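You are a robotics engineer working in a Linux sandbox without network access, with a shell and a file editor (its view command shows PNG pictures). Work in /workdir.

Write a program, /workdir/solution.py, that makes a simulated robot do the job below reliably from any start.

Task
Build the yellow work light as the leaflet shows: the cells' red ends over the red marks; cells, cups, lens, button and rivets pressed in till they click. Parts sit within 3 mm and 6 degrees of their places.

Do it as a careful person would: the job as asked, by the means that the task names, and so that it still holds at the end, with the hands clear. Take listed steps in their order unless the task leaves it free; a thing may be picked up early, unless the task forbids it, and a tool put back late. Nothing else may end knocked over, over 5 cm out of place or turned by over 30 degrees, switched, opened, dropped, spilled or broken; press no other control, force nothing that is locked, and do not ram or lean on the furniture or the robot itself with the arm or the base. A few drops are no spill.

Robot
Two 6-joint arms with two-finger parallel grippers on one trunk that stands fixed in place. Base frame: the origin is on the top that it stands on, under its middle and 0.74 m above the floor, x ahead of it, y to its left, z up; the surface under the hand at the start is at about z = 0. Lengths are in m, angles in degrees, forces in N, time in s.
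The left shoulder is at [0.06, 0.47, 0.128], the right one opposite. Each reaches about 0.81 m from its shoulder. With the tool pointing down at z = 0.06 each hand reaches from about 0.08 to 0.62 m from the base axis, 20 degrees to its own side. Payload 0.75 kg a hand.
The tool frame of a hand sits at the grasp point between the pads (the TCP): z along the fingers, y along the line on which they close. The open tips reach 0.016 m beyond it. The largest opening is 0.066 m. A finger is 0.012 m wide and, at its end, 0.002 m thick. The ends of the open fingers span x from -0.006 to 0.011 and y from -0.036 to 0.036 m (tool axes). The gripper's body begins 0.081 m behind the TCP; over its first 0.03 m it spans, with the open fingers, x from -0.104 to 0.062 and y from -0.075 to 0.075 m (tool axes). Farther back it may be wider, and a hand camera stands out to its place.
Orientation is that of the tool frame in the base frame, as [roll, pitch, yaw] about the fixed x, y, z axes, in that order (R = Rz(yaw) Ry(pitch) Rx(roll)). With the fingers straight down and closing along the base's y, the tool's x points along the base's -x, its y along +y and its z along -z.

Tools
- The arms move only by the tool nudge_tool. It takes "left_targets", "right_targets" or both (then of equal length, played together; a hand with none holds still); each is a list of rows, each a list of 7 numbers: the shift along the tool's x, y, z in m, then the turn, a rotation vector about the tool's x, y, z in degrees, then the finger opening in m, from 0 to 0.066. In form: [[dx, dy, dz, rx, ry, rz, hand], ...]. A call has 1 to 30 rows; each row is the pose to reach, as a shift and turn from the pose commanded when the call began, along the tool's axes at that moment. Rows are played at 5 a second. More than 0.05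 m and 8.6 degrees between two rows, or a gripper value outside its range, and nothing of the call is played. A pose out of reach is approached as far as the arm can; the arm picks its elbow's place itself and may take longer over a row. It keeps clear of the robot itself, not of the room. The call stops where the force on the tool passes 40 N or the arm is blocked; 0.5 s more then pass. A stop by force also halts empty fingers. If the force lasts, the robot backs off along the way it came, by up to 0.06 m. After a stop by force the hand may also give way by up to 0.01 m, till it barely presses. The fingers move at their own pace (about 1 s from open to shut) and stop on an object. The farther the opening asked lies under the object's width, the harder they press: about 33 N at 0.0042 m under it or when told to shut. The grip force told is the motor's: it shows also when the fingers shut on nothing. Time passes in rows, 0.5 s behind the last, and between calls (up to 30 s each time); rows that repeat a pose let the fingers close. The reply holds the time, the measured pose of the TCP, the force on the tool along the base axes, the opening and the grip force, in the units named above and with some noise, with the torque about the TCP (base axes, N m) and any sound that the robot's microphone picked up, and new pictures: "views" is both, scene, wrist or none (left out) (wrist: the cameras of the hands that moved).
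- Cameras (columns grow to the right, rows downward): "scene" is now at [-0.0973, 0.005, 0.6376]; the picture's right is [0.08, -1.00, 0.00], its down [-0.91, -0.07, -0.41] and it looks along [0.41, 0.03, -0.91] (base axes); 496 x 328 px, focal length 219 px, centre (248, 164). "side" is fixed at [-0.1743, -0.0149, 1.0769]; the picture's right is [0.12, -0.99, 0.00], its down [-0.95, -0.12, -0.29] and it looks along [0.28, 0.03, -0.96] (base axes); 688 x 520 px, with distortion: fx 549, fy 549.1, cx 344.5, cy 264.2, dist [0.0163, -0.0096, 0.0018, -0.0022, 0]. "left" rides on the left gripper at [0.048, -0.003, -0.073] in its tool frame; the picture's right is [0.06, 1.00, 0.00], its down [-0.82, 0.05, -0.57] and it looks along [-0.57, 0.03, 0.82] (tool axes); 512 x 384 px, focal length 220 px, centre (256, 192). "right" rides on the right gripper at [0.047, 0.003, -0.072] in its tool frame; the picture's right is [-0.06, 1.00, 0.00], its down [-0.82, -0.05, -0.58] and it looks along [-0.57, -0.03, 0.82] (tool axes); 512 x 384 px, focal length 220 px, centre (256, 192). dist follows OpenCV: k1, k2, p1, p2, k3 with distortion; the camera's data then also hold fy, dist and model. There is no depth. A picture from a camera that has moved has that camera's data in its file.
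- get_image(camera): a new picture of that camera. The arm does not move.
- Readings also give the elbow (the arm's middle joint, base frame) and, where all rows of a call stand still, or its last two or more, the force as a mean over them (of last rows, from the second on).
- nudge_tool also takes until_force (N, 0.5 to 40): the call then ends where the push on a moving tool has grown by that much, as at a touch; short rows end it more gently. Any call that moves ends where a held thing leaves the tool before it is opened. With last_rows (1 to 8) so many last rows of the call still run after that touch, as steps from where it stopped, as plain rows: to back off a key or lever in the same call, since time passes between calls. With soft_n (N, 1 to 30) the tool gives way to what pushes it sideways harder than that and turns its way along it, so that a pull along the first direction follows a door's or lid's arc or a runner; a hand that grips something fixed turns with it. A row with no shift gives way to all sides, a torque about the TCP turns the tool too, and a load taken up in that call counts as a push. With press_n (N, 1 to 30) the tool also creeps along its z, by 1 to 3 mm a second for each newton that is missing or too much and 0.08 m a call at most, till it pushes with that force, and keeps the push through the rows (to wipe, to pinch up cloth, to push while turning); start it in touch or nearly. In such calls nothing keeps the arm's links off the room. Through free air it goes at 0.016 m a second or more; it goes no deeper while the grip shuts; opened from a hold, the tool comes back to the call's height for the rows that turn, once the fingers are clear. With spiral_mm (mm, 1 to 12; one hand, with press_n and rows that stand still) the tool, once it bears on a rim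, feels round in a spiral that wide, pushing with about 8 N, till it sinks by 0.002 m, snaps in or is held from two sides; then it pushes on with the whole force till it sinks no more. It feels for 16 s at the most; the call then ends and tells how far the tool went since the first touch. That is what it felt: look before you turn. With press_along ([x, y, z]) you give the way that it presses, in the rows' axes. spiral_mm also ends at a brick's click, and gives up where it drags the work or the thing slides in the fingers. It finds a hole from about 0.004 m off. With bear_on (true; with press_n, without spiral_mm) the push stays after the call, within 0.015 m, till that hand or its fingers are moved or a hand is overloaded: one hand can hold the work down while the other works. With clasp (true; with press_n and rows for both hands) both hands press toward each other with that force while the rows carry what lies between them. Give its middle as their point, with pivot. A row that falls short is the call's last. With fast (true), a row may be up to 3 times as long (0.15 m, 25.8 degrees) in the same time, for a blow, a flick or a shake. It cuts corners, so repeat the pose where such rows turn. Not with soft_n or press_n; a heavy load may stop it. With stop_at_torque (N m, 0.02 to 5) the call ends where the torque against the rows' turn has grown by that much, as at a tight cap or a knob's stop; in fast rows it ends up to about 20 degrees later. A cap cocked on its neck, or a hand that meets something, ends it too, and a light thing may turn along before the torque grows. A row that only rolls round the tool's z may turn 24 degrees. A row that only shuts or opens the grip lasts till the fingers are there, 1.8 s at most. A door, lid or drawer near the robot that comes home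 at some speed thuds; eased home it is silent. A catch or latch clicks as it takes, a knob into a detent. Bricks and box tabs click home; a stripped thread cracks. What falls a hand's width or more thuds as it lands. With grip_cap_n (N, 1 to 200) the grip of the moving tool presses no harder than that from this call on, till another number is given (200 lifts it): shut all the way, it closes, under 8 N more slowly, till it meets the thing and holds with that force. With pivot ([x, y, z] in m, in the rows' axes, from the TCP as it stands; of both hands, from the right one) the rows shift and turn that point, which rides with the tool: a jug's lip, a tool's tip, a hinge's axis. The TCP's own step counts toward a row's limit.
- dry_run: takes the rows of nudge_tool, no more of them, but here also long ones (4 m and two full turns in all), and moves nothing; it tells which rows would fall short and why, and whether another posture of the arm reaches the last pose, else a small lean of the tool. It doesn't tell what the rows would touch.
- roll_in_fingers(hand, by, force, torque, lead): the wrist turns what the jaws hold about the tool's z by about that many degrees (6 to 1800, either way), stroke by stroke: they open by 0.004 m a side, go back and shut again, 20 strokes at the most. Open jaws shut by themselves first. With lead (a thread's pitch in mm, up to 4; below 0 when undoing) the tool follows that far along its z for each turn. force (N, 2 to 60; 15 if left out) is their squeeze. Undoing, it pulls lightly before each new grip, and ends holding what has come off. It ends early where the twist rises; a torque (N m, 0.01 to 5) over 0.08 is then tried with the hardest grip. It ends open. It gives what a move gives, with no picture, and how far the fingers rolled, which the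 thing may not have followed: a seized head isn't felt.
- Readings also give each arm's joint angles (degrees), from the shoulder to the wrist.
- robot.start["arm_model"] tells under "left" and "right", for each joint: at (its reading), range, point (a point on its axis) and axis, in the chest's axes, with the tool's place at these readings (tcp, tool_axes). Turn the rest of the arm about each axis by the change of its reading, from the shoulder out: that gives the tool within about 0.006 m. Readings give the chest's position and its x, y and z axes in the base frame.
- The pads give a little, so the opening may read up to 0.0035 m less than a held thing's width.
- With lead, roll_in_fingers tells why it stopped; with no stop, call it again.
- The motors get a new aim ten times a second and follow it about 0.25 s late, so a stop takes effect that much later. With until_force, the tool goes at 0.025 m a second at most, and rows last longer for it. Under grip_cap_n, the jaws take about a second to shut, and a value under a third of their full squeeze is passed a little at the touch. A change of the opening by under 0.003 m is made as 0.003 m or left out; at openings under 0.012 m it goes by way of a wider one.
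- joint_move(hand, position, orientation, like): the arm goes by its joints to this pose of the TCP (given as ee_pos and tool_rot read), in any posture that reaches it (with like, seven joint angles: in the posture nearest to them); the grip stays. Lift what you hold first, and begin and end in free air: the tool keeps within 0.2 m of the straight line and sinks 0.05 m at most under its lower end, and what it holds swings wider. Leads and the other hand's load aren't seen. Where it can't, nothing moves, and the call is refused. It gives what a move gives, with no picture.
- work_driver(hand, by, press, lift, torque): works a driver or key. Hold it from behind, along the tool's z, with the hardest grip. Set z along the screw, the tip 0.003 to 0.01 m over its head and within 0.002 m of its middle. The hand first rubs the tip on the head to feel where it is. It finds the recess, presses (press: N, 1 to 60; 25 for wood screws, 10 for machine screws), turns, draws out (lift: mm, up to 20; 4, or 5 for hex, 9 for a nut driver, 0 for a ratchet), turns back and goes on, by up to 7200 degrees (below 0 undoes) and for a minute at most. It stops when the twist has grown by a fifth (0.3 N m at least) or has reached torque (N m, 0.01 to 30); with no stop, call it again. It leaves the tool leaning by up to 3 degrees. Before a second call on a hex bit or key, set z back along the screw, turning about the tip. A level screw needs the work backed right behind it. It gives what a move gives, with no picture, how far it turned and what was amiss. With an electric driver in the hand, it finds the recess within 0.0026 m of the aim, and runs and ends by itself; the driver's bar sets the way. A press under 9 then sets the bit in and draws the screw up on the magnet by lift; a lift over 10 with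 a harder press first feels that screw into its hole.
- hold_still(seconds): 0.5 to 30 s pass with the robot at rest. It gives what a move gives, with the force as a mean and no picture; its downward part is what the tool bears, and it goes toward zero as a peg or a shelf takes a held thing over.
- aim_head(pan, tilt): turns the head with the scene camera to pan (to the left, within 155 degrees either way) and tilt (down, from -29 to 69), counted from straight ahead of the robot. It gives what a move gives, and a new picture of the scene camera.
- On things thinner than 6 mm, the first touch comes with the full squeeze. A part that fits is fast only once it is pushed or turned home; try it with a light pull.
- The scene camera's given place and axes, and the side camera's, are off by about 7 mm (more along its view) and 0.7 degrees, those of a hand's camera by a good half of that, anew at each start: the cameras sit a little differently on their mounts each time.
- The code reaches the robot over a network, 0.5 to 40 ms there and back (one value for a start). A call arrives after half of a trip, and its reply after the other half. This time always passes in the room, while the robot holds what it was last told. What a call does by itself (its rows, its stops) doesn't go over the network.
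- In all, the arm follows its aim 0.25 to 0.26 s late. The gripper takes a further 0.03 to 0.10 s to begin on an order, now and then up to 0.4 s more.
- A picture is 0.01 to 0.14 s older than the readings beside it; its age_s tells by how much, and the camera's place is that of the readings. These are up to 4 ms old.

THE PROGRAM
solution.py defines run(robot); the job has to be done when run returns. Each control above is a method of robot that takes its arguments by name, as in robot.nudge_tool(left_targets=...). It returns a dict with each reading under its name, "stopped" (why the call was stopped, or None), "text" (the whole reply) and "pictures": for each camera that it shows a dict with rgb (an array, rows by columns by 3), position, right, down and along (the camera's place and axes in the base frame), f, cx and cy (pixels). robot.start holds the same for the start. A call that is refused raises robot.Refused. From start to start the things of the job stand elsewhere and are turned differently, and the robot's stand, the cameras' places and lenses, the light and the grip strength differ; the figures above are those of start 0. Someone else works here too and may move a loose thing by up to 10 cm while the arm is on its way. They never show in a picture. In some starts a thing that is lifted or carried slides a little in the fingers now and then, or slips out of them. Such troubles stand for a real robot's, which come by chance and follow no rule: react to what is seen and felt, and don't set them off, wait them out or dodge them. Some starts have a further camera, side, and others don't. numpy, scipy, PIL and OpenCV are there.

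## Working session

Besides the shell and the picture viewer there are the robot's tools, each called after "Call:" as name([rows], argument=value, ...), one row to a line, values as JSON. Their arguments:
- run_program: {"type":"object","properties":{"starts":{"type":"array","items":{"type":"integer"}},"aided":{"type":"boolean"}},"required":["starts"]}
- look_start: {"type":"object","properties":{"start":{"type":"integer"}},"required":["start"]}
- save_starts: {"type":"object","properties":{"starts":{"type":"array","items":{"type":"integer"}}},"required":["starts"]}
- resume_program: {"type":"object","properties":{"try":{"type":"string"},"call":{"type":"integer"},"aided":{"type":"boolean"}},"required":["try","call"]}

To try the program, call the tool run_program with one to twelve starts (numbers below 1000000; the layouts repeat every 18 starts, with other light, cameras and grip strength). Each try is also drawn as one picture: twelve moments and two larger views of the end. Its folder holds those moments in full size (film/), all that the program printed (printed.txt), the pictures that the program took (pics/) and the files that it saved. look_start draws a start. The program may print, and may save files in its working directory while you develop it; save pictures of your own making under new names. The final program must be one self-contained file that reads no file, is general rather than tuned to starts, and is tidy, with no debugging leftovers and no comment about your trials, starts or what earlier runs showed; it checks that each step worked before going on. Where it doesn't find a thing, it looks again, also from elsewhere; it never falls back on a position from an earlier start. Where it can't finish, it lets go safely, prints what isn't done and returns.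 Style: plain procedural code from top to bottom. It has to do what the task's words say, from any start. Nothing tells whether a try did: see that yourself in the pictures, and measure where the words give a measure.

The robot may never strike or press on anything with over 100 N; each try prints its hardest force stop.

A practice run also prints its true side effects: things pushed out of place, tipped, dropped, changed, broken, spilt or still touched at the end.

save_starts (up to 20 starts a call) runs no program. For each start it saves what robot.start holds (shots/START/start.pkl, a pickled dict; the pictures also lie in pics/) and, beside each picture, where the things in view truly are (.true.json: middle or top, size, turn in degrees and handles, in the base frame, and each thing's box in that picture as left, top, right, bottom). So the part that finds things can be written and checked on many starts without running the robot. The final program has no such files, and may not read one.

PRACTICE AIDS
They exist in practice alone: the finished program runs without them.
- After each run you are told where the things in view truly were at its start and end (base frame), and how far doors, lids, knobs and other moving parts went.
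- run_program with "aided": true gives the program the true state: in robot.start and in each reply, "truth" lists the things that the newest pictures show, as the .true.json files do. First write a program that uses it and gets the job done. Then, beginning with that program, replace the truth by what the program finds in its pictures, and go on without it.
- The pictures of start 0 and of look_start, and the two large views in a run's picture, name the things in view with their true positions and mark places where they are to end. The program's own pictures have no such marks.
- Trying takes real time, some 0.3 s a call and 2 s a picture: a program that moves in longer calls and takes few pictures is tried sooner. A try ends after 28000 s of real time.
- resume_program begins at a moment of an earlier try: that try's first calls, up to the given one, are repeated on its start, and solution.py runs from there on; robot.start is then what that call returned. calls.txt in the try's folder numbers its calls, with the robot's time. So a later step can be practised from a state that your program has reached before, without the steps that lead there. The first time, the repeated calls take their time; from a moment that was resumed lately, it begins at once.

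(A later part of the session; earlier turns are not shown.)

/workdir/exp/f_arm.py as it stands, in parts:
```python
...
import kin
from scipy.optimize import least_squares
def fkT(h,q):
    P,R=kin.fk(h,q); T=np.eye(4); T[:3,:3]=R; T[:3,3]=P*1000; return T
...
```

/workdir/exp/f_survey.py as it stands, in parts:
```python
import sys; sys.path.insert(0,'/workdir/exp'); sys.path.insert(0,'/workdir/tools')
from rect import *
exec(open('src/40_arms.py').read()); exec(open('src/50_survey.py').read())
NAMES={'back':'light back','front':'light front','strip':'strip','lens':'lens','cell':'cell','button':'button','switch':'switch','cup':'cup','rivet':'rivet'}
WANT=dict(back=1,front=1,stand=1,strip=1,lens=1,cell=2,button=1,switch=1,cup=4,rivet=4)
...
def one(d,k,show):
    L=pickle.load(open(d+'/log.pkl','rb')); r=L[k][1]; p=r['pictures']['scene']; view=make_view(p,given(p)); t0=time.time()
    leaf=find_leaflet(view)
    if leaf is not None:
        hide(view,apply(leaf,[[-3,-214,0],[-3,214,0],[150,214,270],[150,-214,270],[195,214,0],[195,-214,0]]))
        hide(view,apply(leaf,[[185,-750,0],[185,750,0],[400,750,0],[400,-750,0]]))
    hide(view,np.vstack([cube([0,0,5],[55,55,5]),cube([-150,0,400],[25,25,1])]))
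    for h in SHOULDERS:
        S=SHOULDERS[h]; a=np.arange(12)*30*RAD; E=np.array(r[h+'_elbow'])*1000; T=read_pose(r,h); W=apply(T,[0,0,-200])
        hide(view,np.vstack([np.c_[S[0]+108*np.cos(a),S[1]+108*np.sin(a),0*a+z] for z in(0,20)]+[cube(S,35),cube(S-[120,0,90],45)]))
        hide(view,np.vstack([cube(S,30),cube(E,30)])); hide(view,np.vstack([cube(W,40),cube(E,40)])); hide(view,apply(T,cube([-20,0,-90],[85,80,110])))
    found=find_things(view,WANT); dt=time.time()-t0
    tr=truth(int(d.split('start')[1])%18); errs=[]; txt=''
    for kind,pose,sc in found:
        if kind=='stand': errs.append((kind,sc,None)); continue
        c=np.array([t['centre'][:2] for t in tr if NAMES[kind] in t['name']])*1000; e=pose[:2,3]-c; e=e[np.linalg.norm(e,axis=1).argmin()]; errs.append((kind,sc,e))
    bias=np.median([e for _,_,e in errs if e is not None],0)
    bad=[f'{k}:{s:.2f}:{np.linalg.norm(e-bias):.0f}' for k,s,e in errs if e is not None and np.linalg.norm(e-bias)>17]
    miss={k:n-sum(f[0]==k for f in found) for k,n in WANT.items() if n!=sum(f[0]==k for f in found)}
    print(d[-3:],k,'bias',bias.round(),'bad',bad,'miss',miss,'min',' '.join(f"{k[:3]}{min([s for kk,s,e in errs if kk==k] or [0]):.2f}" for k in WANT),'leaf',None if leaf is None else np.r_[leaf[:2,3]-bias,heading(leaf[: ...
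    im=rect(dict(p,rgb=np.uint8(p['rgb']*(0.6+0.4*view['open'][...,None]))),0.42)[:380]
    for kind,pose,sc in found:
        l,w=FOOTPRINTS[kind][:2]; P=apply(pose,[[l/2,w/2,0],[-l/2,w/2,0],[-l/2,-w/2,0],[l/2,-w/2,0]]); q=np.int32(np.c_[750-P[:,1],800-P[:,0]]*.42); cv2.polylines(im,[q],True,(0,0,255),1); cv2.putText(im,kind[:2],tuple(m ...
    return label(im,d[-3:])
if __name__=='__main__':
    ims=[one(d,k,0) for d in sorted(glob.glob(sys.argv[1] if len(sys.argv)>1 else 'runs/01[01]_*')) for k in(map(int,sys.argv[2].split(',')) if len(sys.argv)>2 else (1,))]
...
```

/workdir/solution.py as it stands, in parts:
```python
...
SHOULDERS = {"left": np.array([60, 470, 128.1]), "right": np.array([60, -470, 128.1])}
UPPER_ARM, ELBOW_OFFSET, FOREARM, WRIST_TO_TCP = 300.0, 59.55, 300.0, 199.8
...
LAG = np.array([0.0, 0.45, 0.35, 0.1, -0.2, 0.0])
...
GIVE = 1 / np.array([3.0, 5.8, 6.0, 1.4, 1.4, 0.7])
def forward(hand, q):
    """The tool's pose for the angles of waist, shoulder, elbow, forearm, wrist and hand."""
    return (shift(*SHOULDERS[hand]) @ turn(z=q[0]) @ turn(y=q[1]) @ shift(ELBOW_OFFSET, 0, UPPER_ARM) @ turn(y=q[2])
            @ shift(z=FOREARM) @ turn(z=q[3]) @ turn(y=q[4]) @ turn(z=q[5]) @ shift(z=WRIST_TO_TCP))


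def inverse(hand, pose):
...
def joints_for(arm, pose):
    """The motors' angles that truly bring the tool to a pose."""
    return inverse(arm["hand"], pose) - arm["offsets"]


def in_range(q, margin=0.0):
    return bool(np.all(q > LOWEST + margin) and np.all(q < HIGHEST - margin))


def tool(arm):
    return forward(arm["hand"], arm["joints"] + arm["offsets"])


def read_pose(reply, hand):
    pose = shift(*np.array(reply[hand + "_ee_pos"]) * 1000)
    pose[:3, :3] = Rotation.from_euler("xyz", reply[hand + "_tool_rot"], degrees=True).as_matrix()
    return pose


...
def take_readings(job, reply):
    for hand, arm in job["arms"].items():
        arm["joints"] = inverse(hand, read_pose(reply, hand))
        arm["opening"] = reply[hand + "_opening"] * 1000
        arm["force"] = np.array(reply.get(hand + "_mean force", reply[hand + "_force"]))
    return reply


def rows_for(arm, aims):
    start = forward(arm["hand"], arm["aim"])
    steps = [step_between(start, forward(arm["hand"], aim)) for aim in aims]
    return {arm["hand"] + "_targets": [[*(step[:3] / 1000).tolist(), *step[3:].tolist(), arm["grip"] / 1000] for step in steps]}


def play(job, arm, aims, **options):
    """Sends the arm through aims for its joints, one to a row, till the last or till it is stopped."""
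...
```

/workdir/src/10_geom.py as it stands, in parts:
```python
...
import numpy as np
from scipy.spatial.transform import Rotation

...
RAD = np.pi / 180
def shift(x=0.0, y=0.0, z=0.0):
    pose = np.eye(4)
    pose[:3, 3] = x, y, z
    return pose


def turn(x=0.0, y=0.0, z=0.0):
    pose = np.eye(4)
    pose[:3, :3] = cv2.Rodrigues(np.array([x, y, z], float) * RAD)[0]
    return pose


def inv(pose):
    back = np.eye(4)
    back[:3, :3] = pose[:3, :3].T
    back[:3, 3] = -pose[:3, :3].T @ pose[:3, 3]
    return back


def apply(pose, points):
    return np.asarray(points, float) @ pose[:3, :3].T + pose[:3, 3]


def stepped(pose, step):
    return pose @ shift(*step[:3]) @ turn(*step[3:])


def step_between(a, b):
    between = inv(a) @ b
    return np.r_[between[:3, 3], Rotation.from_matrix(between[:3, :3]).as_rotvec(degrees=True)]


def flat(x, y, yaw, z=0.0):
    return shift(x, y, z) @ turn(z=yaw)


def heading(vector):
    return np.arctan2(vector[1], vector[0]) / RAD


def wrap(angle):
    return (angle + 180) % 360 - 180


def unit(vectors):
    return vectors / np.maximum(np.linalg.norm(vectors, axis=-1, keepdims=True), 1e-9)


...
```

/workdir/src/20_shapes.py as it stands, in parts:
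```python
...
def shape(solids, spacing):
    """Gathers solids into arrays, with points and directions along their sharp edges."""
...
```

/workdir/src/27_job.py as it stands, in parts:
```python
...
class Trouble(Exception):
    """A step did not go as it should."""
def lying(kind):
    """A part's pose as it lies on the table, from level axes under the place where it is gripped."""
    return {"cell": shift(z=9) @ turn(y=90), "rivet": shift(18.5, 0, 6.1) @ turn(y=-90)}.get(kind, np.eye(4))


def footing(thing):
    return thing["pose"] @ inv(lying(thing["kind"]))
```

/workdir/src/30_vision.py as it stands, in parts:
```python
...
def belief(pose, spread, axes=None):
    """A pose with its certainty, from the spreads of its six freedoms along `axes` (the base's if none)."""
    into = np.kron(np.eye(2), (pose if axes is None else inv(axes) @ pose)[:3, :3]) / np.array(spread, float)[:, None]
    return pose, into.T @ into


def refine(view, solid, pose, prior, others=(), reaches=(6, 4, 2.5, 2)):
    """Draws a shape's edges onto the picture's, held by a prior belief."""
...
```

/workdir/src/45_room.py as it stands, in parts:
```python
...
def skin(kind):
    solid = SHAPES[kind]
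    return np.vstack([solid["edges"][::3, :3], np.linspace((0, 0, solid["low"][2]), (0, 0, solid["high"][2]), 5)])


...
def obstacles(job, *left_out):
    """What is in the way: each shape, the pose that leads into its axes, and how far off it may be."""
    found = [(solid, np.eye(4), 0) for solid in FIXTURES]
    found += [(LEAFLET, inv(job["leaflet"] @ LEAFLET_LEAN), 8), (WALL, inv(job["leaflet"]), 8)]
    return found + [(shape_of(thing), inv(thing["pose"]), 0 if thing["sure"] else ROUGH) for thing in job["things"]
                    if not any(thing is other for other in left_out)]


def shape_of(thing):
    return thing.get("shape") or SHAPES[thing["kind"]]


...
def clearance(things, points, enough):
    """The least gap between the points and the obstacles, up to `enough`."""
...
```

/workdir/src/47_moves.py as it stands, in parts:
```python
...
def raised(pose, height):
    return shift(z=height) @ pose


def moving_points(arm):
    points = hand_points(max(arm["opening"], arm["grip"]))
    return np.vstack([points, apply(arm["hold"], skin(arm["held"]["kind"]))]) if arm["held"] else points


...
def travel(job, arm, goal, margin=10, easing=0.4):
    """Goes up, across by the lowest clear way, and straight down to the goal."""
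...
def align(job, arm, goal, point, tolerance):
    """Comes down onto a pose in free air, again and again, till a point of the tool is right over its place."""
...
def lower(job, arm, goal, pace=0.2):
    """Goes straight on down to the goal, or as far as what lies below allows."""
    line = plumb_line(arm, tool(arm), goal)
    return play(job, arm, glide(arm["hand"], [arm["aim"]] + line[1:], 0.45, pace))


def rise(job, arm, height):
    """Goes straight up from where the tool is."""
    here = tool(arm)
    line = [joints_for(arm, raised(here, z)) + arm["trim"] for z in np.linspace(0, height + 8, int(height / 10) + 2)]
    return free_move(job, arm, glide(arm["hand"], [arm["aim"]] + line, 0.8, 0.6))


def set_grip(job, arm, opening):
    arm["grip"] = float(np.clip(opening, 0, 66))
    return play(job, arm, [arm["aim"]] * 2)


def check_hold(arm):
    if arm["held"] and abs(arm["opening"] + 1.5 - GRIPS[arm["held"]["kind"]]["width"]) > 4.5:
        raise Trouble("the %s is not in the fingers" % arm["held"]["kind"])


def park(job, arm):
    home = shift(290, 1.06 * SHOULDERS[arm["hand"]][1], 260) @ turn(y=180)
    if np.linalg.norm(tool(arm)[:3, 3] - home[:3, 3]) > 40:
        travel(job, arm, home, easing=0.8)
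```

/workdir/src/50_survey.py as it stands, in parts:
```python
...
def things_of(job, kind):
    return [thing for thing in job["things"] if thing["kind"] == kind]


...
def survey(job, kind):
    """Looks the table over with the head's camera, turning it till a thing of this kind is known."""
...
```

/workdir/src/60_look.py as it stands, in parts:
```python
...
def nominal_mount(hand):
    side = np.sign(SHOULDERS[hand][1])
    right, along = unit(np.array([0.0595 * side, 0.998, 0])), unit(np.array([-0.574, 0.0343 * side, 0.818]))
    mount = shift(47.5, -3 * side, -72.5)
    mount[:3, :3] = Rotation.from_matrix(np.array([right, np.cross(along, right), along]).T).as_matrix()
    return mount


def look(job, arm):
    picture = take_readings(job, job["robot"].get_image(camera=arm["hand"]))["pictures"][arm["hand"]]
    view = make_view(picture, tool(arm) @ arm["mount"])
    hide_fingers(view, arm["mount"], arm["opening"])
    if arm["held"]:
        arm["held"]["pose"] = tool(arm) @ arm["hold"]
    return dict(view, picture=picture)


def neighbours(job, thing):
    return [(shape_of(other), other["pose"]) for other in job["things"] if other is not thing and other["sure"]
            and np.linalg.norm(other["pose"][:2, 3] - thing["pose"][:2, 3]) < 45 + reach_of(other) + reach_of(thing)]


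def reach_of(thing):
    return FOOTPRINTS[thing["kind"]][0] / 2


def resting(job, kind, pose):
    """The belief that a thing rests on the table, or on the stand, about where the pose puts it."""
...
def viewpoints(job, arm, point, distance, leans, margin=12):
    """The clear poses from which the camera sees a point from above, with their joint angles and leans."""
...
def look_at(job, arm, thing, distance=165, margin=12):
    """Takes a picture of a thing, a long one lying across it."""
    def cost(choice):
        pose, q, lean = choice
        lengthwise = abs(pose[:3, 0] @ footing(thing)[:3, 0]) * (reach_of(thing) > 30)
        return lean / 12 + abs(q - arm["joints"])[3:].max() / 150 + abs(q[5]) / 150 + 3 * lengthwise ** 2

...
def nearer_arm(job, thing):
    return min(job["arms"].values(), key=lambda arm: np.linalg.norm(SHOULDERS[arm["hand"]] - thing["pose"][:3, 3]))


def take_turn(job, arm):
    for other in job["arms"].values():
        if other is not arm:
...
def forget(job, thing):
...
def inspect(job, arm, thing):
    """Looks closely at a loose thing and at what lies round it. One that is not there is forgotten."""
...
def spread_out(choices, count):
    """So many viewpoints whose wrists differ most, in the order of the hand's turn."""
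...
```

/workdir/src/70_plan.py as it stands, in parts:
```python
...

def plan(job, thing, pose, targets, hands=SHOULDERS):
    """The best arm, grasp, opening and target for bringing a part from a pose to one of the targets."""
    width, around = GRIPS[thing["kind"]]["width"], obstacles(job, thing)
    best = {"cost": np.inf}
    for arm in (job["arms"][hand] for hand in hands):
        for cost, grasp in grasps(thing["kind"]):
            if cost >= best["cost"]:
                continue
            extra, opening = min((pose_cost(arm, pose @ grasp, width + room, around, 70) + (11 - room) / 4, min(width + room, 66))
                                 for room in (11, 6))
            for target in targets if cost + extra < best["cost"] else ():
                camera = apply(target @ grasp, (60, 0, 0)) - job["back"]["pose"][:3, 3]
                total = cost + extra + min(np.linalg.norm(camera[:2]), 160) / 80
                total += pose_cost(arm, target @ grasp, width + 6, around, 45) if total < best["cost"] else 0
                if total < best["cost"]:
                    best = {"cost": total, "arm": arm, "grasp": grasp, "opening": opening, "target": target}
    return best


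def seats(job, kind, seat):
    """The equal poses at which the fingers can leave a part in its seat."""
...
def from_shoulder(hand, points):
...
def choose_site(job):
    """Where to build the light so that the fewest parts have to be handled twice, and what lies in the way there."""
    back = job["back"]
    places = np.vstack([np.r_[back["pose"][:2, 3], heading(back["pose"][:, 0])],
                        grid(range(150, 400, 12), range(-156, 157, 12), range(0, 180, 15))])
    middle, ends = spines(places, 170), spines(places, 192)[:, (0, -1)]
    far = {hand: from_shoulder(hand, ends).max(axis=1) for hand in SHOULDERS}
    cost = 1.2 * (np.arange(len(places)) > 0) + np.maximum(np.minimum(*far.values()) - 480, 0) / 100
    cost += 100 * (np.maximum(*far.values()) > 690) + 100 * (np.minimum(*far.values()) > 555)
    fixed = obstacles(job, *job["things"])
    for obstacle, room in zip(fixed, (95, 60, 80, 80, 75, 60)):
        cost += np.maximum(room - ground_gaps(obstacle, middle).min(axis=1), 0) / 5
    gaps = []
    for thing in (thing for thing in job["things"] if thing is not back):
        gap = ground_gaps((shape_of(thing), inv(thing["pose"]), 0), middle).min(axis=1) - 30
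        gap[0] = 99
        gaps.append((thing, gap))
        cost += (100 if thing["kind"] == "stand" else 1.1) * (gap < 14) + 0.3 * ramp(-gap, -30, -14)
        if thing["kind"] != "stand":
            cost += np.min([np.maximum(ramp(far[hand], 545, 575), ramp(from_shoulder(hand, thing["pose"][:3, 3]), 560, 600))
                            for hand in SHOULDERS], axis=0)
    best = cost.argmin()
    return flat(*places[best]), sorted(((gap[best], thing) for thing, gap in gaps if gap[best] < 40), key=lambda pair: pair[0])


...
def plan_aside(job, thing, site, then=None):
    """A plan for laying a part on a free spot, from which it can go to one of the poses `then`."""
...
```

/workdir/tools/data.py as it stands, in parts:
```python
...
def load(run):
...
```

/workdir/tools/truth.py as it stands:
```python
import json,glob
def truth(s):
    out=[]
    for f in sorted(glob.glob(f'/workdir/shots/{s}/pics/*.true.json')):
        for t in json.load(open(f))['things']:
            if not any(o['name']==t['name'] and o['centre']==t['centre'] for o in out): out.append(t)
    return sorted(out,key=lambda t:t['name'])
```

```bash
cd /workdir; python3 - <<'E'
s=open('src/70_plan.py').read()
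s=s.replace('''def plan(job, thing, pose, targets, hands=SHOULDERS):''','''def plan(job, thing, pose, targets):''')
s=s.replace('''    for arm in (job["arms"][hand] for hand in hands):
''','''    for arm in (arm for arm in job["arms"].values() if arm["known"]):
''')
s=s.replace('''    fixed = obstacles(job, *job["things"])
''','''    cost[1:] += 100 * (from_shoulder(nearer_arm(job, back)["hand"], places[1:]) > 545)
    fixed = obstacles(job, *job["things"])
''')
open('src/70_plan.py','w').write(s)
s=open('src/10_geom.py').read()
s=s.replace('from scipy.spatial','from scipy.optimize import least_squares\nfrom scipy.spatial')
open('src/10_geom.py','w').write(s)
E
cat > src/80_work.py <<'E'


# ---------------------------------------------------------------------------------------------
# Picking up, laying down and pressing in
# ---------------------------------------------------------------------------------------------

def pick(job, thing, choice):
    arm, grasp, kind = choice["arm"], choice["grasp"], thing["kind"]
    hover = apply(thing["pose"], skin(kind))[:, 2].max() - GRIPS[kind]["low"] + 12
    take_turn(job, arm)
    arm["grip"] = choice["opening"]
    travel(job, arm, raised(thing["pose"] @ grasp, hover))
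    if not locate(job, look(job, arm), thing):
        raise Trouble("the %s has moved" % kind)
    goal = thing["pose"] @ grasp
    align(job, arm, raised(goal, hover), TIP[:3, 3], 1.2)
    lower(job, arm, goal, 0.3)
    off = step_between(goal, tool(arm))
    if abs(off[2]) > 3.5:
        rise(job, arm, hover)
        raise Trouble("the fingers did not get round the %s" % kind)
    set_grip(job, arm, 0)
    arm.update(held=thing, hold=inv(stepped(grasp, step_between(goal, tool(arm)) * (1, 0, 1, 0, 1, 0))))
    check_hold(arm)
    rise(job, arm, 22)
    check_hold(arm)
    find_hold(job, arm, look(job, arm))


def let_go(job, arm, height):
    thing = arm["held"]
    thing["pose"], arm["held"] = tool(arm) @ arm["hold"], None
    set_grip(job, arm, GRIPS[thing["kind"]]["width"] + 7)
    rise(job, arm, height)


def lay_down(job, arm, target):
    thing = arm["held"]
    travel(job, arm, raised(target, 15) @ inv(arm["hold"]))
    find_hold(job, arm, look(job, arm))
    align(job, arm, raised(target, 15) @ inv(arm["hold"]), TIP[:3, 3], 3)
    lower(job, arm, raised(target, -1.5) @ inv(arm["hold"]))
    let_go(job, arm, apply(target, skin(thing["kind"]))[:, 2].max() + 15)
    thing["pose"] = resting(job, thing["kind"], thing["pose"])[0]
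    locate(job, look(job, arm), thing)


def set_aside(job, thing, site, then=None):
    choice = plan_aside(job, thing, site, then)
    if choice is None:
        raise Trouble("the %s cannot be gripped" % thing["kind"])
    pick(job, thing, choice)
    lay_down(job, choice["arm"], choice["target"])


def press(job, arm, point, most):
    """Bears straight down on a point, harder and harder, and tells whether it clicked."""
    aim, q, local = arm["aim"], arm["joints"] + arm["offsets"], apply(inv(tool(arm)), point)
    levers = np.array([point[2] - apply(forward(arm["hand"], q + step), local)[2] for step in np.eye(6) * 0.01]) / (10 * RAD)
    clicked = False
    for force in range(6, most + 1, 6):
        reply = play(job, arm, [aim + GIVE * levers * (force - less) for less in (3, 0, 0)])
        clicked = "click" in reply["text"]
        if clicked or reply["stopped"]:
            break
    play(job, arm, [(arm["aim"] + aim) / 2, aim] if not reply["stopped"] else [arm["aim"]])
    return clicked


def track_light(job, view, spread=None):
    """Finds the light afresh in a picture; with `spread`, only as far as the picture adds to what is known."""
    back = job["back"]
    if spread is None:
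        return locate(job, view, back) or locate(job, view, back, wide=True)
    prior = belief(back["pose"], np.array((1, 1, 1, 0.3, 0.3, 0.3)) * spread)
    fit = refine(view, shape_of(back), back["pose"], prior, neighbours(job, back), (4, 3, 2.5, 2))
    if fit["score"] > 0.4 and fit["count"] > 15:
        back["pose"] = fit["pose"]
    return True


def sight_seat(job, arm, goal):
    """Looks at the light past the held part, from near the pose at which the part goes in."""
    wide = GRIPS[arm["held"]["kind"]]["width"] > 32
    ahead, beside = unit(goal[:3, 0] * (1, 1, 0)), goal[:3, 1]
    for offset in (70 * beside, -70 * beside) if wide else (-15 * ahead, 0 * ahead):
        pose = shift(*offset) @ raised(goal, 30)
        if in_range(joints_for(arm, raised(pose, 20)), 1) and clearance(
                obstacles(job, arm["held"]), apply(pose, moving_points(arm)), 8) >= 8:
            travel(job, arm, pose, easing=0.6)
            view = look(job, arm)
            if track_light(job, view):
                return
    raise Trouble("the light is not in sight")


def insert(job, arm, target):
    """Brings the held part into its seat and lets go; tells whether it has clicked."""
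    back, thing = job["back"], arm["held"]
    fit, place = FITS[thing["kind"]], inv(back["pose"]) @ target
    hover = fit["entry"] - fit["release"] + 7

    def goal(height, aside=(0, 0)):
        return back["pose"] @ shift(*aside, height) @ place @ inv(arm["hold"])

    def height():
        return (inv(back["pose"]) @ tool(arm) @ arm["hold"])[2, 3] - place[2, 3]

    sight_seat(job, arm, goal(hover))
    travel(job, arm, goal(hover), 4)
    for aside in [(0, 0), (0, 0)] + [(1.2 * np.cos(a), 1.2 * np.sin(a)) for a in np.arange(4) * np.pi / 2]:
        view = look(job, arm)
        find_hold(job, arm, view)
        track_light(job, view, 1)
        align(job, arm, goal(hover, aside), arm["hold"][:3, 3], 0.45)
        text = lower(job, arm, goal(-3, aside), 0.12)["text"]
        check_hold(arm)
        clicked = "click" in text
        if fit["clicks"] and not clicked:
            clicked = press(job, arm, (tool(arm) @ arm["hold"])[:3, 3], 30)
        if clicked or height() < 2.2:
            break
        rise(job, arm, hover - height() + 12)
        lower(job, arm, goal(hover))
    let_go(job, arm, 45)
    return clicked


def add_to_light(job, thing, seat):
    back, (x, y, z) = job["back"], seat[:3, 3]
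    if thing["kind"] == "cell":
        added = [box(x - 32.5, x + 21.3, -6.5, 6.5, 5, 19, "green", False), box(x + 21.3, x + 32.5, -6.5, 6.5, 5, 19, "red", False)]
    else:
        added = [(form, tuple(np.add(size, (x, y, z, x, y, z) if form == "box" else (x, y, z, z, 0, 0))), surface, edges)
                 for form, size, surface, edges in SOLIDS[thing["kind"]]]
    back["solids"] = back.get("solids", SOLIDS["back"]) + added
    back["shape"] = shape(back["solids"], 2.5)
    forget(job, thing)
    job["left"][thing["kind"]] -= 1


def next_part(job, kind):
    if not things_of(job, kind):
        survey(job, kind)
    if not things_of(job, kind):
        raise Trouble("no %s is in sight" % kind)
    return min(things_of(job, kind), key=lambda thing: from_shoulder(nearer_arm(job, thing)["hand"], thing["pose"][:3, 3]))


def fit_part(job, kind, seat):
    """One go at a step of the leaflet; tells whether the step is done."""
    thing = next_part(job, kind)
    if not inspect(job, nearer_arm(job, thing), thing):
        return False
    targets = seats(job, kind, seat)
    choice = plan(job, thing, thing["pose"], targets)
    if choice["cost"] > 18:
        set_aside(job, thing, job["back"]["pose"], targets)
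        return False
    arm = choice["arm"]
    place = inv(job["back"]["pose"]) @ choice["target"]
    pick(job, thing, choice)
    insert(job, arm, job["back"]["pose"] @ place)
    set_grip(job, arm, 66)
    view = look(job, arm)
    add_to_light(job, thing, seat)
    track_light(job, view)
    return True


def recover(job, trouble):
    print("Trying again:", trouble)
    for arm in job["arms"].values():
        if arm["held"]:
            let_go(job, arm, 50)


def prepare_site(job):
    """One go at getting the back to where it can be built on; tells whether it is there."""
    back = job["back"]
    site, near = choose_site(job)
    if np.linalg.norm(step_between(site, back["pose"])[[0, 1, 5]]) < 12:
        return True
    arm = nearer_arm(job, back)
    for gap, thing in near:
        if not thing["sure"]:
            inspect(job, arm, thing)
            return False
    if near and near[0][0] < 14:
        if inspect(job, arm, near[0][1]):
            set_aside(job, near[0][1], site)
        return False
    choice = plan(job, back, back["pose"], [site, site @ turn(z=180)])
    if choice["cost"] == np.inf:
        raise Trouble("the back cannot be gripped")
    pick(job, back, choice)
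    lay_down(job, choice["arm"], choice["target"])
    return True


def persist(job, tries, step, *details):
    for _ in range(tries):
        try:
            if step(job, *details):
                return True
        except Trouble as trouble:
            recover(job, trouble)
    return False


def find_back(job):
    back = job["back"] = next_part(job, "back")
    rough = back["pose"]
    if not calibrate(job, nearer_arm(job, back)):
        forget(job, back)
        return False
    bias = (back["pose"] - rough)[:3, 3]
    if np.linalg.norm(bias) < 28:
        job["bias"], job["leaflet"] = job["bias"] + bias, shift(*bias) @ job["leaflet"]
        for thing in job["things"]:
            thing["pose"] = thing["pose"] if thing["sure"] else shift(*bias) @ thing["pose"]
    return True


def ready_arms(job):
    return all(arm["known"] or calibrate(job, arm) for arm in job["arms"].values())


def new_job(robot):
    arms = {hand: {"hand": hand, "offsets": np.zeros(6), "mount": nominal_mount(hand), "known": False,
                   "grip": 66.0, "trim": LAG, "held": None} for hand in SHOULDERS}
    job = {"robot": robot, "arms": arms, "things": [], "refuted": [], "bias": np.zeros(3), "leaflet": flat(470, 0, 0),
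           "leaflet seen": False, "left": {kind: max(1, sum(kind == step[0] for step in STEPS)) for kind in FOOTPRINTS}}
    take_readings(job, robot.start)
    for arm in arms.values():
        arm["aim"] = arm["joints"]
    return job
E
cat > src/90_run.py <<'E'


def run(robot):
    job = new_job(robot)
    if not (persist(job, 4, find_back) and persist(job, 16, prepare_site) and persist(job, 3, ready_arms)):
        print("Not done: the light's back could not be made ready.")
        return
    for kind, seat in STEPS:
        if not persist(job, 6, fit_part, kind, seat):
            print("Not done: the %s." % kind)
            break
    for arm in job["arms"].values():
        park(job, arm)
E
cat > tools/hooks.py <<'E'


# ===== development hooks (not part of the final program) =====
import pickle as _pk, time as _time, copy as _copy, os as _os, traceback as _tb
np.set_printoptions(precision=1, suppress=True, linewidth=220)
_S = {'calls': 0, 't': 0, 'truth': None, 'job': None, 'snaps': []}
_OUT = []
def _say(*a):
    line = '%3d %5.0f ' % (_S['calls'], _S['t']) + ' '.join(str(x) for x in a)
    _OUT.append(line)
    with open('trace.txt', 'a') as f: f.write(line + '\n')
class _Robot:
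    def __init__(self, r): self._r = r; self.start = r.start; self.Refused = r.Refused
    def __getattr__(self, n):
        def call(**k):
            r = getattr(self._r, n)(**k)
            if n != 'dry_run': _S['calls'] += 1
            _S['t'] = r.get('time', _S['t'])
            if r.get('truth'): _S['truth'] = r['truth']
            extra = [l for l in r['text'].split('\n') if not l.startswith(('time', 'left', 'right', 'chest', 'head', 'stops so', 'truth'))]
            if extra and n != 'dry_run': _say('   TEXT', ' | '.join(extra)[:260])
            _S['last'] = r
            return r
        return call
def _p(T): return np.r_[T[:3, 3], Rotation.from_matrix(T[:3, :3]).as_euler('xyz', degrees=True)]
def _state(job): return _pk.dumps({k: v for k, v in job.items() if k != 'robot'})
def _wrap(name, after=None, before=None):
    if name not in globals(): return
    f = globals()[name]
    def g(*a, **k):
        b = before(*a, **k) if before else None
        t = _time.process_time(); r = f(*a, **k); _S['dt'] = _time.process_time() - t
        if after: after(r, b, *a, **k)
        return r
    globals()[name] = g
def _true(name):
    T = _S['truth'] or []
    T = T['things'] if isinstance(T, dict) else T
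    return [t for t in T if name in t['name']]
_NAMES = {'back': 'light back', 'front': 'light front'}
def _rel():
    b = _true('light back')
    if not b: return ''
    B = flat(b[0]['centre'][0] * 1000, b[0]['centre'][1] * 1000, b[0]['yaw']); out = []
    for t in _true(''):
        c = apply(inv(B), np.array(t['centre']) * 1000)
        if abs(c[0]) < 110 and abs(c[1]) < 32 and t is not b[0]: out.append('%s%s y%d t%d' % (t['name'].split()[-1], c, wrap(t['yaw'] - b[0]['yaw']), t['tilt']))
    return 'back %s %s | ' % (b[0]['centre'], b[0]['yaw']) + '; '.join(out[-5:])
def _look(r, b, job, arm):
    _S['snaps'].append((_S['calls'], arm['hand'], _state(job), {k: v for k, v in r['picture'].items() if k != 'rgb'}, _S['truth']))
_wrap('look', _look)
_wrap('best_fit', lambda r, b, job, view, thing, radius, turns: _say('  fit', thing['kind'], 'r%d' % radius, 's%.2f n%.0f' % (r['score'], r['count']), 'step', step_between(thing['pose'], r['pose']), 'at', _p(r['pose'] @ inv(lying(thing['kind'])))[[0, 1, 2, 5]], '%.1fs' % _S['dt']))
_wrap('find_hold', lambda r, b, job, arm, view: _say('  hold', r, (np.linalg.inv(np.eye(4)) @ np.eye(4) is None) or '', 'step', step_between(inv(b), inv(arm['hold'])) * -1, 'open %.1f' % arm['opening']), lambda job, arm, view: arm['hold'])
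_wrap('track_light', lambda r, b, job, view, spread=None: spread and _say('  track', step_between(b, job['back']['pose'])), lambda job, view, spread=None: job['back']['pose'])
_wrap('solve_arm', lambda r, b, arm, s, *a: _say('  solve', arm['hand'], len(s), 'misfit %.2f' % r[1], 'off', arm['offsets'], 'mount', step_between(arm['first mount'], arm['mount']), 'back', _p(r[0])[[0, 1, 5]], '%.1fs' % _S['dt']))
_wrap('sight_back', lambda r, b, *a: r[0] is None and _say('  sight_back failed'))
_wrap('fit_mount', lambda r, b, *a: _say('  mount score %.2f' % r[0]))
def _plan(r, b, job, thing, pose, targets):
    if pose is thing['pose']: _say(' plan', thing['kind'], 'cost %.1f' % r['cost'], *((r['arm']['hand'], 'open', r['opening'], 'tool', _p(pose @ r['grasp']), '->', _p(r['target'] @ r['grasp'])) if 'arm' in r else ()), '%.1fs' % _S['dt'])
_wrap('plan', _plan)
_wrap('choose_site', lambda r, b, job: _say(' site', _p(r[0])[[0, 1, 5]], [(round(g), t['kind'], t['sure']) for g, t in r[1]]))
_wrap('take_stock', lambda r, b, job, view: _say(' stock', 'leaf', _p(job['leaflet'])[[0, 1, 5]], ' '.join('%s(%.0f,%.0f)' % (t['kind'], *footing(t)[:2, 3]) for t in job['things']), '%.1fs' % _S['dt']))
def _miss(arm, goal, point=TIP[:3, 3]): return np.r_[apply(tool(arm), point) - apply(goal, point), goal[:3, :3] @ step_between(goal, tool(arm))[3:]]
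_wrap('align', lambda r, b, job, arm, goal, point, tol: _say('  align', _S['calls'] - b[0], 'from', b[1], 'to', _miss(arm, goal, point)), lambda job, arm, goal, point, tol: (_S['calls'], _miss(arm, goal, point)))
_wrap('lower', lambda r, b, job, arm, goal, *a: _say('  lower miss', _miss(arm, goal), 'F', arm['force']))
_wrap('set_grip', lambda r, b, job, arm, o: o == 0 and _say('  grip %.1f' % arm['opening'], r[arm['hand'] + '_grasp_force']))
def _press_before(job, arm, *a): _S['press'] = (tool(arm), arm)
def _press_after(r, b, job, arm, *a): _S['press'] = None; _say('  press', r)
_wrap('press', _press_after, _press_before)
_wrap('play', lambda r, b, job, arm, *a, **k: _S.get('press') and _say('    moved', _miss(arm, _S['press'][0]), 'F', arm['force'], 'open %.1f' % arm['opening']))
_wrap('add_to_light', lambda r, b, job, thing, seat: _say('DONE', thing['kind'], 'by hand', _p(inv(job['back']['pose']) @ thing['pose'])[:3] - seat[:3, 3], _rel()))
_wrap('recover', None, lambda job, trouble: _say('TROUBLE', trouble))
_wrap('inspect', lambda r, b, job, arm, thing: _say(' inspect', thing['kind'], r))
def _checkpoint(job, kind, seat):
    n = [i for i, s in enumerate(STEPS) if s[1] is seat][0]; _S['job'] = job
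    _say('STEP', n, kind)
    _pk.dump((n, _S['calls'], _state(job)), open('ck_%03d.pkl' % _S['calls'], 'wb'))
    if n >= _STOP: raise SystemExit
_wrap('fit_part', None, _checkpoint)
_run = run
def run(robot):
    R = _Robot(robot)
    try:
        if _RESUME:
            n, _S['calls'], st = _pk.load(open(_RESUME, 'rb')); job = _pk.loads(st); job['robot'] = R
            for kind, seat in STEPS[n:]:
                if not persist(job, 6, fit_part, kind, seat): break
        else:
            _run(R)
    except SystemExit:
        pass
    except Exception:
        _say('CRASH', _tb.format_exc()[-900:]); print(_OUT[-1])
    finally:
        _say('END', 'cpu %.0f' % _time.process_time()); print(_OUT[-1])
        _pk.dump(_S['snaps'], open('snaps.pkl', 'wb'))
E
cat > tools/mk.sh <<'E'
#!/bin/bash
# mk.sh [stop step] [resume checkpoint]; mk.sh final
cd /workdir
if [ "$1" = final ]; then cat src/[0-9]*.py > solution.py; else
(cat src/[0-9]*.py tools/hooks.py; echo "_STOP, _RESUME = ${1:-99}, '$2'") > solution.py; fi
python3 -c "import ast;ast.parse(open('solution.py').read())" && wc -l solution.py
E
cat > tools/mock.py <<'E'
"""Planner check with a perfect robot and perfect sight."""
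import sys,glob,pickle,os,time
sys.path.insert(0,'/workdir/tools')
from truth import truth
src=''.join(open(f).read() for f in sorted(glob.glob('/workdir/src/[0-9]*.py'))); exec(src)
np.set_printoptions(precision=0,suppress=True,linewidth=200)
NAMES={'back':'light back','front':'light front'}
class Mock:
    Refused=Exception
    def __init__(s,d):
        s.L=pickle.load(open(d+'/log.pkl','rb')); s.start=s.L[0][1]; s.cmd={h:read_pose(s.start,h) for h in SHOULDERS}; s.open={h:.066 for h in SHOULDERS}; s.t=0
    def reply(s):
        r={'stopped':None,'text':'click','time':s.t}
        for h in SHOULDERS:
            q=inverse(h,s.cmd[h])-LAG; T=forward(h,q); r[h+'_ee_pos']=T[:3,3]/1000; r[h+'_tool_rot']=Rotation.from_matrix(T[:3,:3]).as_euler('xyz',degrees=True)
            a=s.job['arms'][h]; r[h+'_opening']=GRIPS[s.kind]['width']/1000 if s.open[h]==0 else s.open[h]; r[h+'_force']=[0,0,0]; r[h+'_grasp_force']=0
            r[h+'_elbow']=(shift(*SHOULDERS[h])@turn(z=q[0])@turn(y=q[1])@shift(ELBOW_OFFSET,0,UPPER_ARM))[:3,3]/1000
        return r
    def nudge_tool(s,**k):
        for h in SHOULDERS:
            rows=k.get(h+'_targets')
            if rows:
                P=[s.cmd[h]]+[stepped(s.cmd[h],np.array(r[:6])*[1000,1000,1000,1,1,1]) for r in rows]
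                for a,b in zip(P,P[1:]):
                    e=step_between(a,b); assert np.linalg.norm(e[:3])<50 and np.linalg.norm(e[3:])<8.6,('row too long',e)
                s.cmd[h]=P[-1]; s.open[h]=rows[-1][6]; s.t+=len(rows)/5+.5
        return s.reply()
    def dry_run(s,**k): return {'text':'every row is in reach'}
    def aim_head(s,pan,tilt): return dict(s.reply(),pictures=s.L[{0:1,20:2,-20:3}.get(pan,1)][1]['pictures'])
def main(d):
    global look,locate,find_hold,track_light,calibrate,locate_around,pick,plan,choose_site,recover,new_job
    R=Mock(d); n=int(d.split('start')[1]); tr=truth(n%18); out=[]
    def settle(job,thing):
        if thing.get('true') or thing['kind']=='stand': thing['sure']=True; return True
        c=[t for t in tr if NAMES.get(thing['kind'],thing['kind']) in t['name'] and not t.get('used')]
        if not c: return False
        t=min(c,key=lambda t:np.linalg.norm(np.array(t['centre'][:2])*1000-footing(thing)[:2,3]))
        if np.linalg.norm(np.array(t['centre'][:2])*1000-footing(thing)[:2,3])>35: return False
        t['used']=True; P=flat(t['centre'][0]*1000,t['centre'][1]*1000,t['yaw']+(90 if thing['kind']=='rivet' else 0))
        thing.update(pose=resting(job,thing['kind'],P@lying(thing['kind']))[0],sure=True,true=True); return True
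    look=lambda job,arm:{'pose':tool(arm)@arm['mount']}
    locate=lambda job,view,thing,wide=False:settle(job,thing)
    find_hold=lambda *a:True; track_light=lambda *a:True
    def locate_around(job,view,point):
        for t in job['things']:
            if np.linalg.norm(t['pose'][:2,3]-point[:2])<70+reach_of(t): settle(job,t)
    def calibrate(job,arm):
        take_turn(job,arm); look_at(job,arm,job['back'],215,30); settle(job,job['back'])
        V=viewpoints(job,arm,raised(job['back']['pose'],15)[:3,3],175,((0, 0), (22, 0), (-12, 0), (8, -20), (8, 20)),18); out.append(f'views{len(V)}')
        for g,_,_ in spread_out(V,6): travel(job,arm,g,15,.6)
        arm['known']=True; return True
    def pick(job,thing,choice,f=O['pick']):
        R.kind=thing['kind']; out.append(f"{thing['kind'][:3]}{choice['arm']['hand'][0].upper()}{choice['cost']:.0f}"); f(job,thing,choice)
    def recover(job,t,f=O['recover']): out.append(f'[{t}]'); f(job,t)
    def new_job(robot,f=O['new_job']): R.job=f(robot); return R.job
    t0=time.process_time()
    try: run(R)
    except Exception as e:
        import traceback; out.append(traceback.format_exc()[-400:])
    b=R.job['back']['pose']; print(n%18,f'sim{R.t:.0f} cpu{time.process_time()-t0:.0f}',np.r_[b[:2,3],heading(b[:,0])],' '.join(out),flush=True)
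O=dict(pick=pick,recover=recover,new_job=new_job)
if __name__=='__main__':
    for n in sys.argv[1:]: main(glob.glob(f'/workdir/runs/01[01]_start{int(n)+18}')[0])
E
export OMP_NUM_THREADS=1 OPENBLAS_NUM_THREADS=1; (python3 tools/mock.py 0 1 2 & python3 tools/mock.py 9 10 11; wait)
```

```text
Trying again: no clear way
Trying again: no clear way
Trying again: no clear way
Trying again: no clear way
Not done: the light's back could not be made ready.
Trying again: no clear way
Trying again: no clear way
Trying again: no clear way
Trying again: no clear way
Trying again: no clear way
Not done: the rivet.
0 sim438 cpu16 [222. -36.  15.] views40 bacR1 views38 celL3 celL3 swiL1 strR3 cupR1 cupR1 cupR1 cupR1 froR2 lenL8 butL4 rivL6 rivR10 [no clear way] rivR10 [no clear way] rivR10 [no clear way] rivR10 [no clear way] rivR10 [no clear way]
Trying again: the light is not in sight
Trying again: the light is not in sight
Trying again: the light is not in sight
Trying again: the light is not in sight
Trying again: the light is not in sight
Trying again: the light is not in sight
Not done: the cup.
1 sim270 cpu9 [150.  60. -90.] views54 bacR2 views51 celL4 celL3 swiL5 strR5 cupR2 [the light is not in sight] cupR2 [the light is not in sight] cupR2 [the light is not in sight] cupR2 [the light is not in sight] cupR2 [the light is not in sight] cupR2 [the light is not in sight]
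Trying again: no clear way
Trying again: no clear way
Trying again: no clear way
Not done: the rivet.
2 sim563 cpu64 [222. -36.  15.] views49 strL7 bacL2 views53 celL4 celL3 swiL1 strR1 cupL1 cupR1 cupR1 cupR2 froR1 lenL8 butL5 rivL2 rivL3 rivR12 rivL2 rivR15 [no clear way] rivL3 rivR15 [no clear way] rivL3 rivR15 [no clear way]Traceback (most recent call last):
  File "/workdir/tools/mock.py", line 63, in <module>
    for n in sys.argv[1:]: main(glob.glob(f'/workdir/runs/01[01]_start{int(n)+18}')[0])
                           ~~~~^^^^^^^^^^^^^^^^^^^^^^^^^^^^^^^^^^^^^^^^^^^^^^^^^^^^^^^^
  File "/workdir/tools/mock.py", line 60, in main
    b=R.job['back']['pose']; print(n%18,f'sim{R.t:.0f} cpu{time.process_time()-t0:.0f}',np.r_[b[:2,3],heading(b[:,0])],' '.join(out),flush=True)
      ~~~~~^^^^^^^^
KeyError: 'back'
```

```bash
cd /workdir; tools/mk.sh 3
```

```text
1675 solution.py
```

Call:
run_program(starts=[18,20], aided=true)

```text
start 18: the program ran to its end; ended at 16 s after 5 calls; force stops 0; side effects: none; picture: runs/012_start18/film.png
truly, at the start (base frame, m): work light back middle [0.325, -0.036, 0.022], turned -90.0 degrees; switch board middle [0.17, 0.152, 0.012], turned -168.0 degrees; lamp strip middle [0.297, -0.383, 0.006], turned 84.0 degrees; work light front middle [0.378, -0.296, 0.017], turned -93.0 degrees; lithium cell middle [0.161, 0.041, 0.009], turned -40.0 degrees; lithium cell middle [0.086, 0.139, 0.009], turned 151.0 degrees; beam cup middle [0.428, -0.112, 0.008], turned -114.0 degrees; beam cup middle [0.475, -0.358, 0.008], turned -175.0 degrees; beam cup middle [0.193, -0.353, 0.008], turned 179.0 degrees; beam cup middle [0.051, -0.259, 0.008], turned -10.0 degrees; bar lens middle [0.432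, 0.115, 0.006], turned 61.0 degrees; rubber button middle [0.384, 0.225, 0.009], turned 130.0 degrees; push rivet middle [0.086, 0.344, 0.006], turned 54.0 degrees; push rivet middle [0.336, 0.332, 0.006], turned -4.0 degrees; push rivet middle [0.316, 0.141, 0.006], turned -115.0 degrees; push rivet middle [0.328, 0.151, 0.006], turned 24.0 degrees
truly, at the end (base frame, m): work light back middle [0.325, -0.036, 0.022], turned -90.0 degrees; switch board middle [0.17, 0.152, 0.012], turned -168.0 degrees; lamp strip middle [0.297, -0.383, 0.006], turned 84.0 degrees; work light front middle [0.378, -0.296, 0.017], turned -93.0 degrees; lithium cell middle [0.161, 0.041, 0.009], turned -40.0 degrees; lithium cell middle [0.086, 0.139, 0.009], turned 151.0 degrees; beam cup middle [0.428, -0.112, 0.008], turned -114.0 degrees; beam cup middle [0.475, -0.358, 0.008], turned -175.0 degrees; beam cup middle [0.193, -0.353, 0.008], turned 179.0 degrees; beam cup middle [0.051, -0.259, 0.008], turned -10.0 degrees; bar lens middle [0.432, 0.115, 0.006], turned 61.0 degrees; rubber button middle [0.384, 0.225, 0.009], turned 130.0 degrees; push rivet middle [0.086, 0.344, 0.006], turned 54.0 degrees; push rivet middle [0.336, 0.332, 0.006], turned -4.0 degrees; push rivet middle [0.316, 0.141, 0.006], turned -115.0 degrees; push rivet middle [0.328, 0.151, 0.006], turned 24.0 degrees
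  5    16 CRASH ^^^^^^^^^^^
  File "solution.py", line 1179, in calibrate
    view = look_at(job, arm, back, 215, 30)
  File "solution.py", line 1090, in look_at
    return look(job, arm)
  File "solution.py", line 1610, in g
    t = _time.process_time(); r = f(*a, **k); _S['dt'] = _time.process_time() - t
                                  ~^^^^^^^^^
  File "solution.py", line 992, in look
    picture = take_readings(job, job["robot"].get_image(camera=arm["hand"]))["pictures"][arm["hand"]]
              ~~~~~~~~~~~~~^^^^^^^^^^^^^^^^^^^^^^^^^^^^^^^^^^^^^^^^^^^^^^^^^
  File "solution.py", line 572, in take_readings
    arm["joints"] = inverse(hand, read_pose(reply, hand))
                                  ~~~~~~~~~^^^^^^^^^^^^^
  File "solution.py", line 559, in read_pose
    pose = shift(*np.array(reply[hand + "_ee_pos"]) * 1000)
                           ~~~~~^^^^^^^^^^^^^^^^^^
KeyError: 'left_ee_pos'

  5    16 END cpu 5

start 20: the program ran to its end; ended at 16 s after 5 calls; force stops 0; side effects: none; picture: runs/012_start20/film.png
truly, at the start (base frame, m): work light back middle [0.316, 0.074, 0.022], turned 87.0 degrees; switch board middle [0.395, 0.318, 0.012], turned -108.0 degrees; lamp strip middle [0.189, -0.087, 0.006], turned -92.0 degrees; work light front middle [0.507, -0.199, 0.017], turned 32.0 degrees; lithium cell middle [0.176, 0.31, 0.009], turned -67.0 degrees; lithium cell middle [0.327, 0.242, 0.009], turned -50.0 degrees; beam cup middle [0.166, 0.043, 0.008], turned -5.0 degrees; beam cup middle [0.243, 0.16, 0.008], turned 149.0 degrees; beam cup middle [0.409, -0.005, 0.008], turned 141.0 degrees; beam cup middle [0.304, -0.132, 0.008], turned 138.0 degrees; bar lens middle [0.472, 0.166, 0.006], turned -82.0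 degrees; rubber button middle [0.383, 0.15, 0.009], turned 132.0 degrees; push rivet middle [0.482, 0.426, 0.006], turned 137.0 degrees; push rivet middle [0.456, 0.31, 0.006], turned 67.0 degrees; push rivet middle [0.387, 0.429, 0.006], turned 43.0 degrees; push rivet middle [0.398, 0.372, 0.006], turned 24.0 degrees
truly, at the end (base frame, m): work light back middle [0.316, 0.074, 0.022], turned 87.0 degrees; switch board middle [0.395, 0.318, 0.012], turned -108.0 degrees; lamp strip middle [0.189, -0.087, 0.006], turned -92.0 degrees; work light front middle [0.507, -0.199, 0.017], turned 32.0 degrees; lithium cell middle [0.176, 0.31, 0.009], turned -67.0 degrees; lithium cell middle [0.327, 0.242, 0.009], turned -50.0 degrees; beam cup middle [0.166, 0.043, 0.008], turned -5.0 degrees; beam cup middle [0.243, 0.16, 0.008], turned 149.0 degrees; beam cup middle [0.409, -0.005, 0.008], turned 141.0 degrees; beam cup middle [0.304, -0.132, 0.008], turned 138.0 degrees; bar lens middle [0.472, 0.166, 0.006], turned -82.0 degrees; rubber button middle [0.383, 0.15, 0.009], turned 132.0 degrees; push rivet middle [0.482, 0.426, 0.006], turned 137.0 degrees; push rivet middle [0.456, 0.31, 0.006], turned 67.0 degrees; push rivet middle [0.387, 0.429, 0.006], turned 43.0 degrees; push rivet middle [0.398, 0.372, 0.006], turned 24.0 degrees
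  5    16 CRASH ^^^^^^^^^^^
  File "solution.py", line 1179, in calibrate
    view = look_at(job, arm, back, 215, 30)
  File "solution.py", line 1090, in look_at
    return look(job, arm)
  File "solution.py", line 1610, in g
    t = _time.process_time(); r = f(*a, **k); _S['dt'] = _time.process_time() - t
                                  ~^^^^^^^^^
  File "solution.py", line 992, in look
    picture = take_readings(job, job["robot"].get_image(camera=arm["hand"]))["pictures"][arm["hand"]]
              ~~~~~~~~~~~~~^^^^^^^^^^^^^^^^^^^^^^^^^^^^^^^^^^^^^^^^^^^^^^^^^
  File "solution.py", line 572, in take_readings
    arm["joints"] = inverse(hand, read_pose(reply, hand))
                                  ~~~~~~~~~^^^^^^^^^^^^^
  File "solution.py", line 559, in read_pose
    pose = shift(*np.array(reply[hand + "_ee_pos"]) * 1000)
                           ~~~~~^^^^^^^^^^^^^^^^^^
KeyError: 'left_ee_pos'

  5    16 END cpu 6
```

```bash
cd /workdir; python3 - <<'E'
s=open('src/60_look.py').read()
s=s.replace('''take_readings(job, job["robot"].get_image(camera=arm["hand"]))["pictures"][arm["hand"]]''','''play(job, arm, [arm["aim"]], views="wrist")["pictures"][arm["hand"]]''')
open('src/60_look.py','w').write(s)
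E
tools/mk.sh 3
```

```text
1675 solution.py
```

Call:
run_program(starts=[18], aided=true)

```text
start 18: the program ran to its end; ended at 378 s after 189 calls; force stops 0; side effects: none; picture: runs/013_start18/film.png
truly, at the start (base frame, m): work light back middle [0.325, -0.036, 0.022], turned -90.0 degrees; switch board middle [0.17, 0.152, 0.012], turned -168.0 degrees; lamp strip middle [0.297, -0.383, 0.006], turned 84.0 degrees; work light front middle [0.378, -0.296, 0.017], turned -93.0 degrees; lithium cell middle [0.161, 0.041, 0.009], turned -40.0 degrees; lithium cell middle [0.086, 0.139, 0.009], turned 151.0 degrees; beam cup middle [0.428, -0.112, 0.008], turned -114.0 degrees; beam cup middle [0.475, -0.358, 0.008], turned -175.0 degrees; beam cup middle [0.193, -0.353, 0.008], turned 179.0 degrees; beam cup middle [0.051, -0.259, 0.008], turned -10.0 degrees; bar lens middle [0.432, 0.115, 0.006], turned 61.0 degrees; rubber button middle [0.384, 0.225, 0.009], turned 130.0 degrees; push rivet middle [0.086, 0.344, 0.006], turned 54.0 degrees; push rivet middle [0.336, 0.332, 0.006], turned -4.0 degrees; push rivet middle [0.316, 0.141, 0.006], turned -115.0 degrees; push rivet middle [0.328, 0.151, 0.006], turned 24.0 degrees
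truly, at the end (base frame, m): work light back middle [0.232, -0.035, 0.022], turned 16.0 degrees; switch board middle [0.303, -0.015, 0.034], turned -164.0 degrees; lamp strip middle [0.297, -0.383, 0.006], turned 84.0 degrees; work light front middle [0.378, -0.296, 0.017], turned -93.0 degrees; lithium cell middle [0.245, -0.031, 0.013], turned 16.0 degrees; lithium cell middle [0.175, -0.051, 0.013], turned 15.0 degrees; beam cup middle [0.428, -0.112, 0.008], turned -114.0 degrees; beam cup middle [0.475, -0.358, 0.008], turned -175.0 degrees; beam cup middle [0.193, -0.353, 0.008], turned 179.0 degrees; beam cup middle [0.051, -0.259, 0.008], turned -10.0 degrees; bar lens middle [0.432, 0.115, 0.006], turned 61.0 degrees; rubber button middle [0.384, 0.225, 0.009], turned 130.0 degrees; push rivet middle [0.086, 0.344, 0.006], turned 54.0 degrees; push rivet middle [0.336, 0.332, 0.006], turned -4.0 degrees; push rivet middle [0.316, 0.141, 0.006], turned -115.0 degrees; push rivet middle [0.328, 0.151, 0.006], turned 24.0 degrees
Trying again: the fingers did not get round the back
189   378 END cpu 26
```

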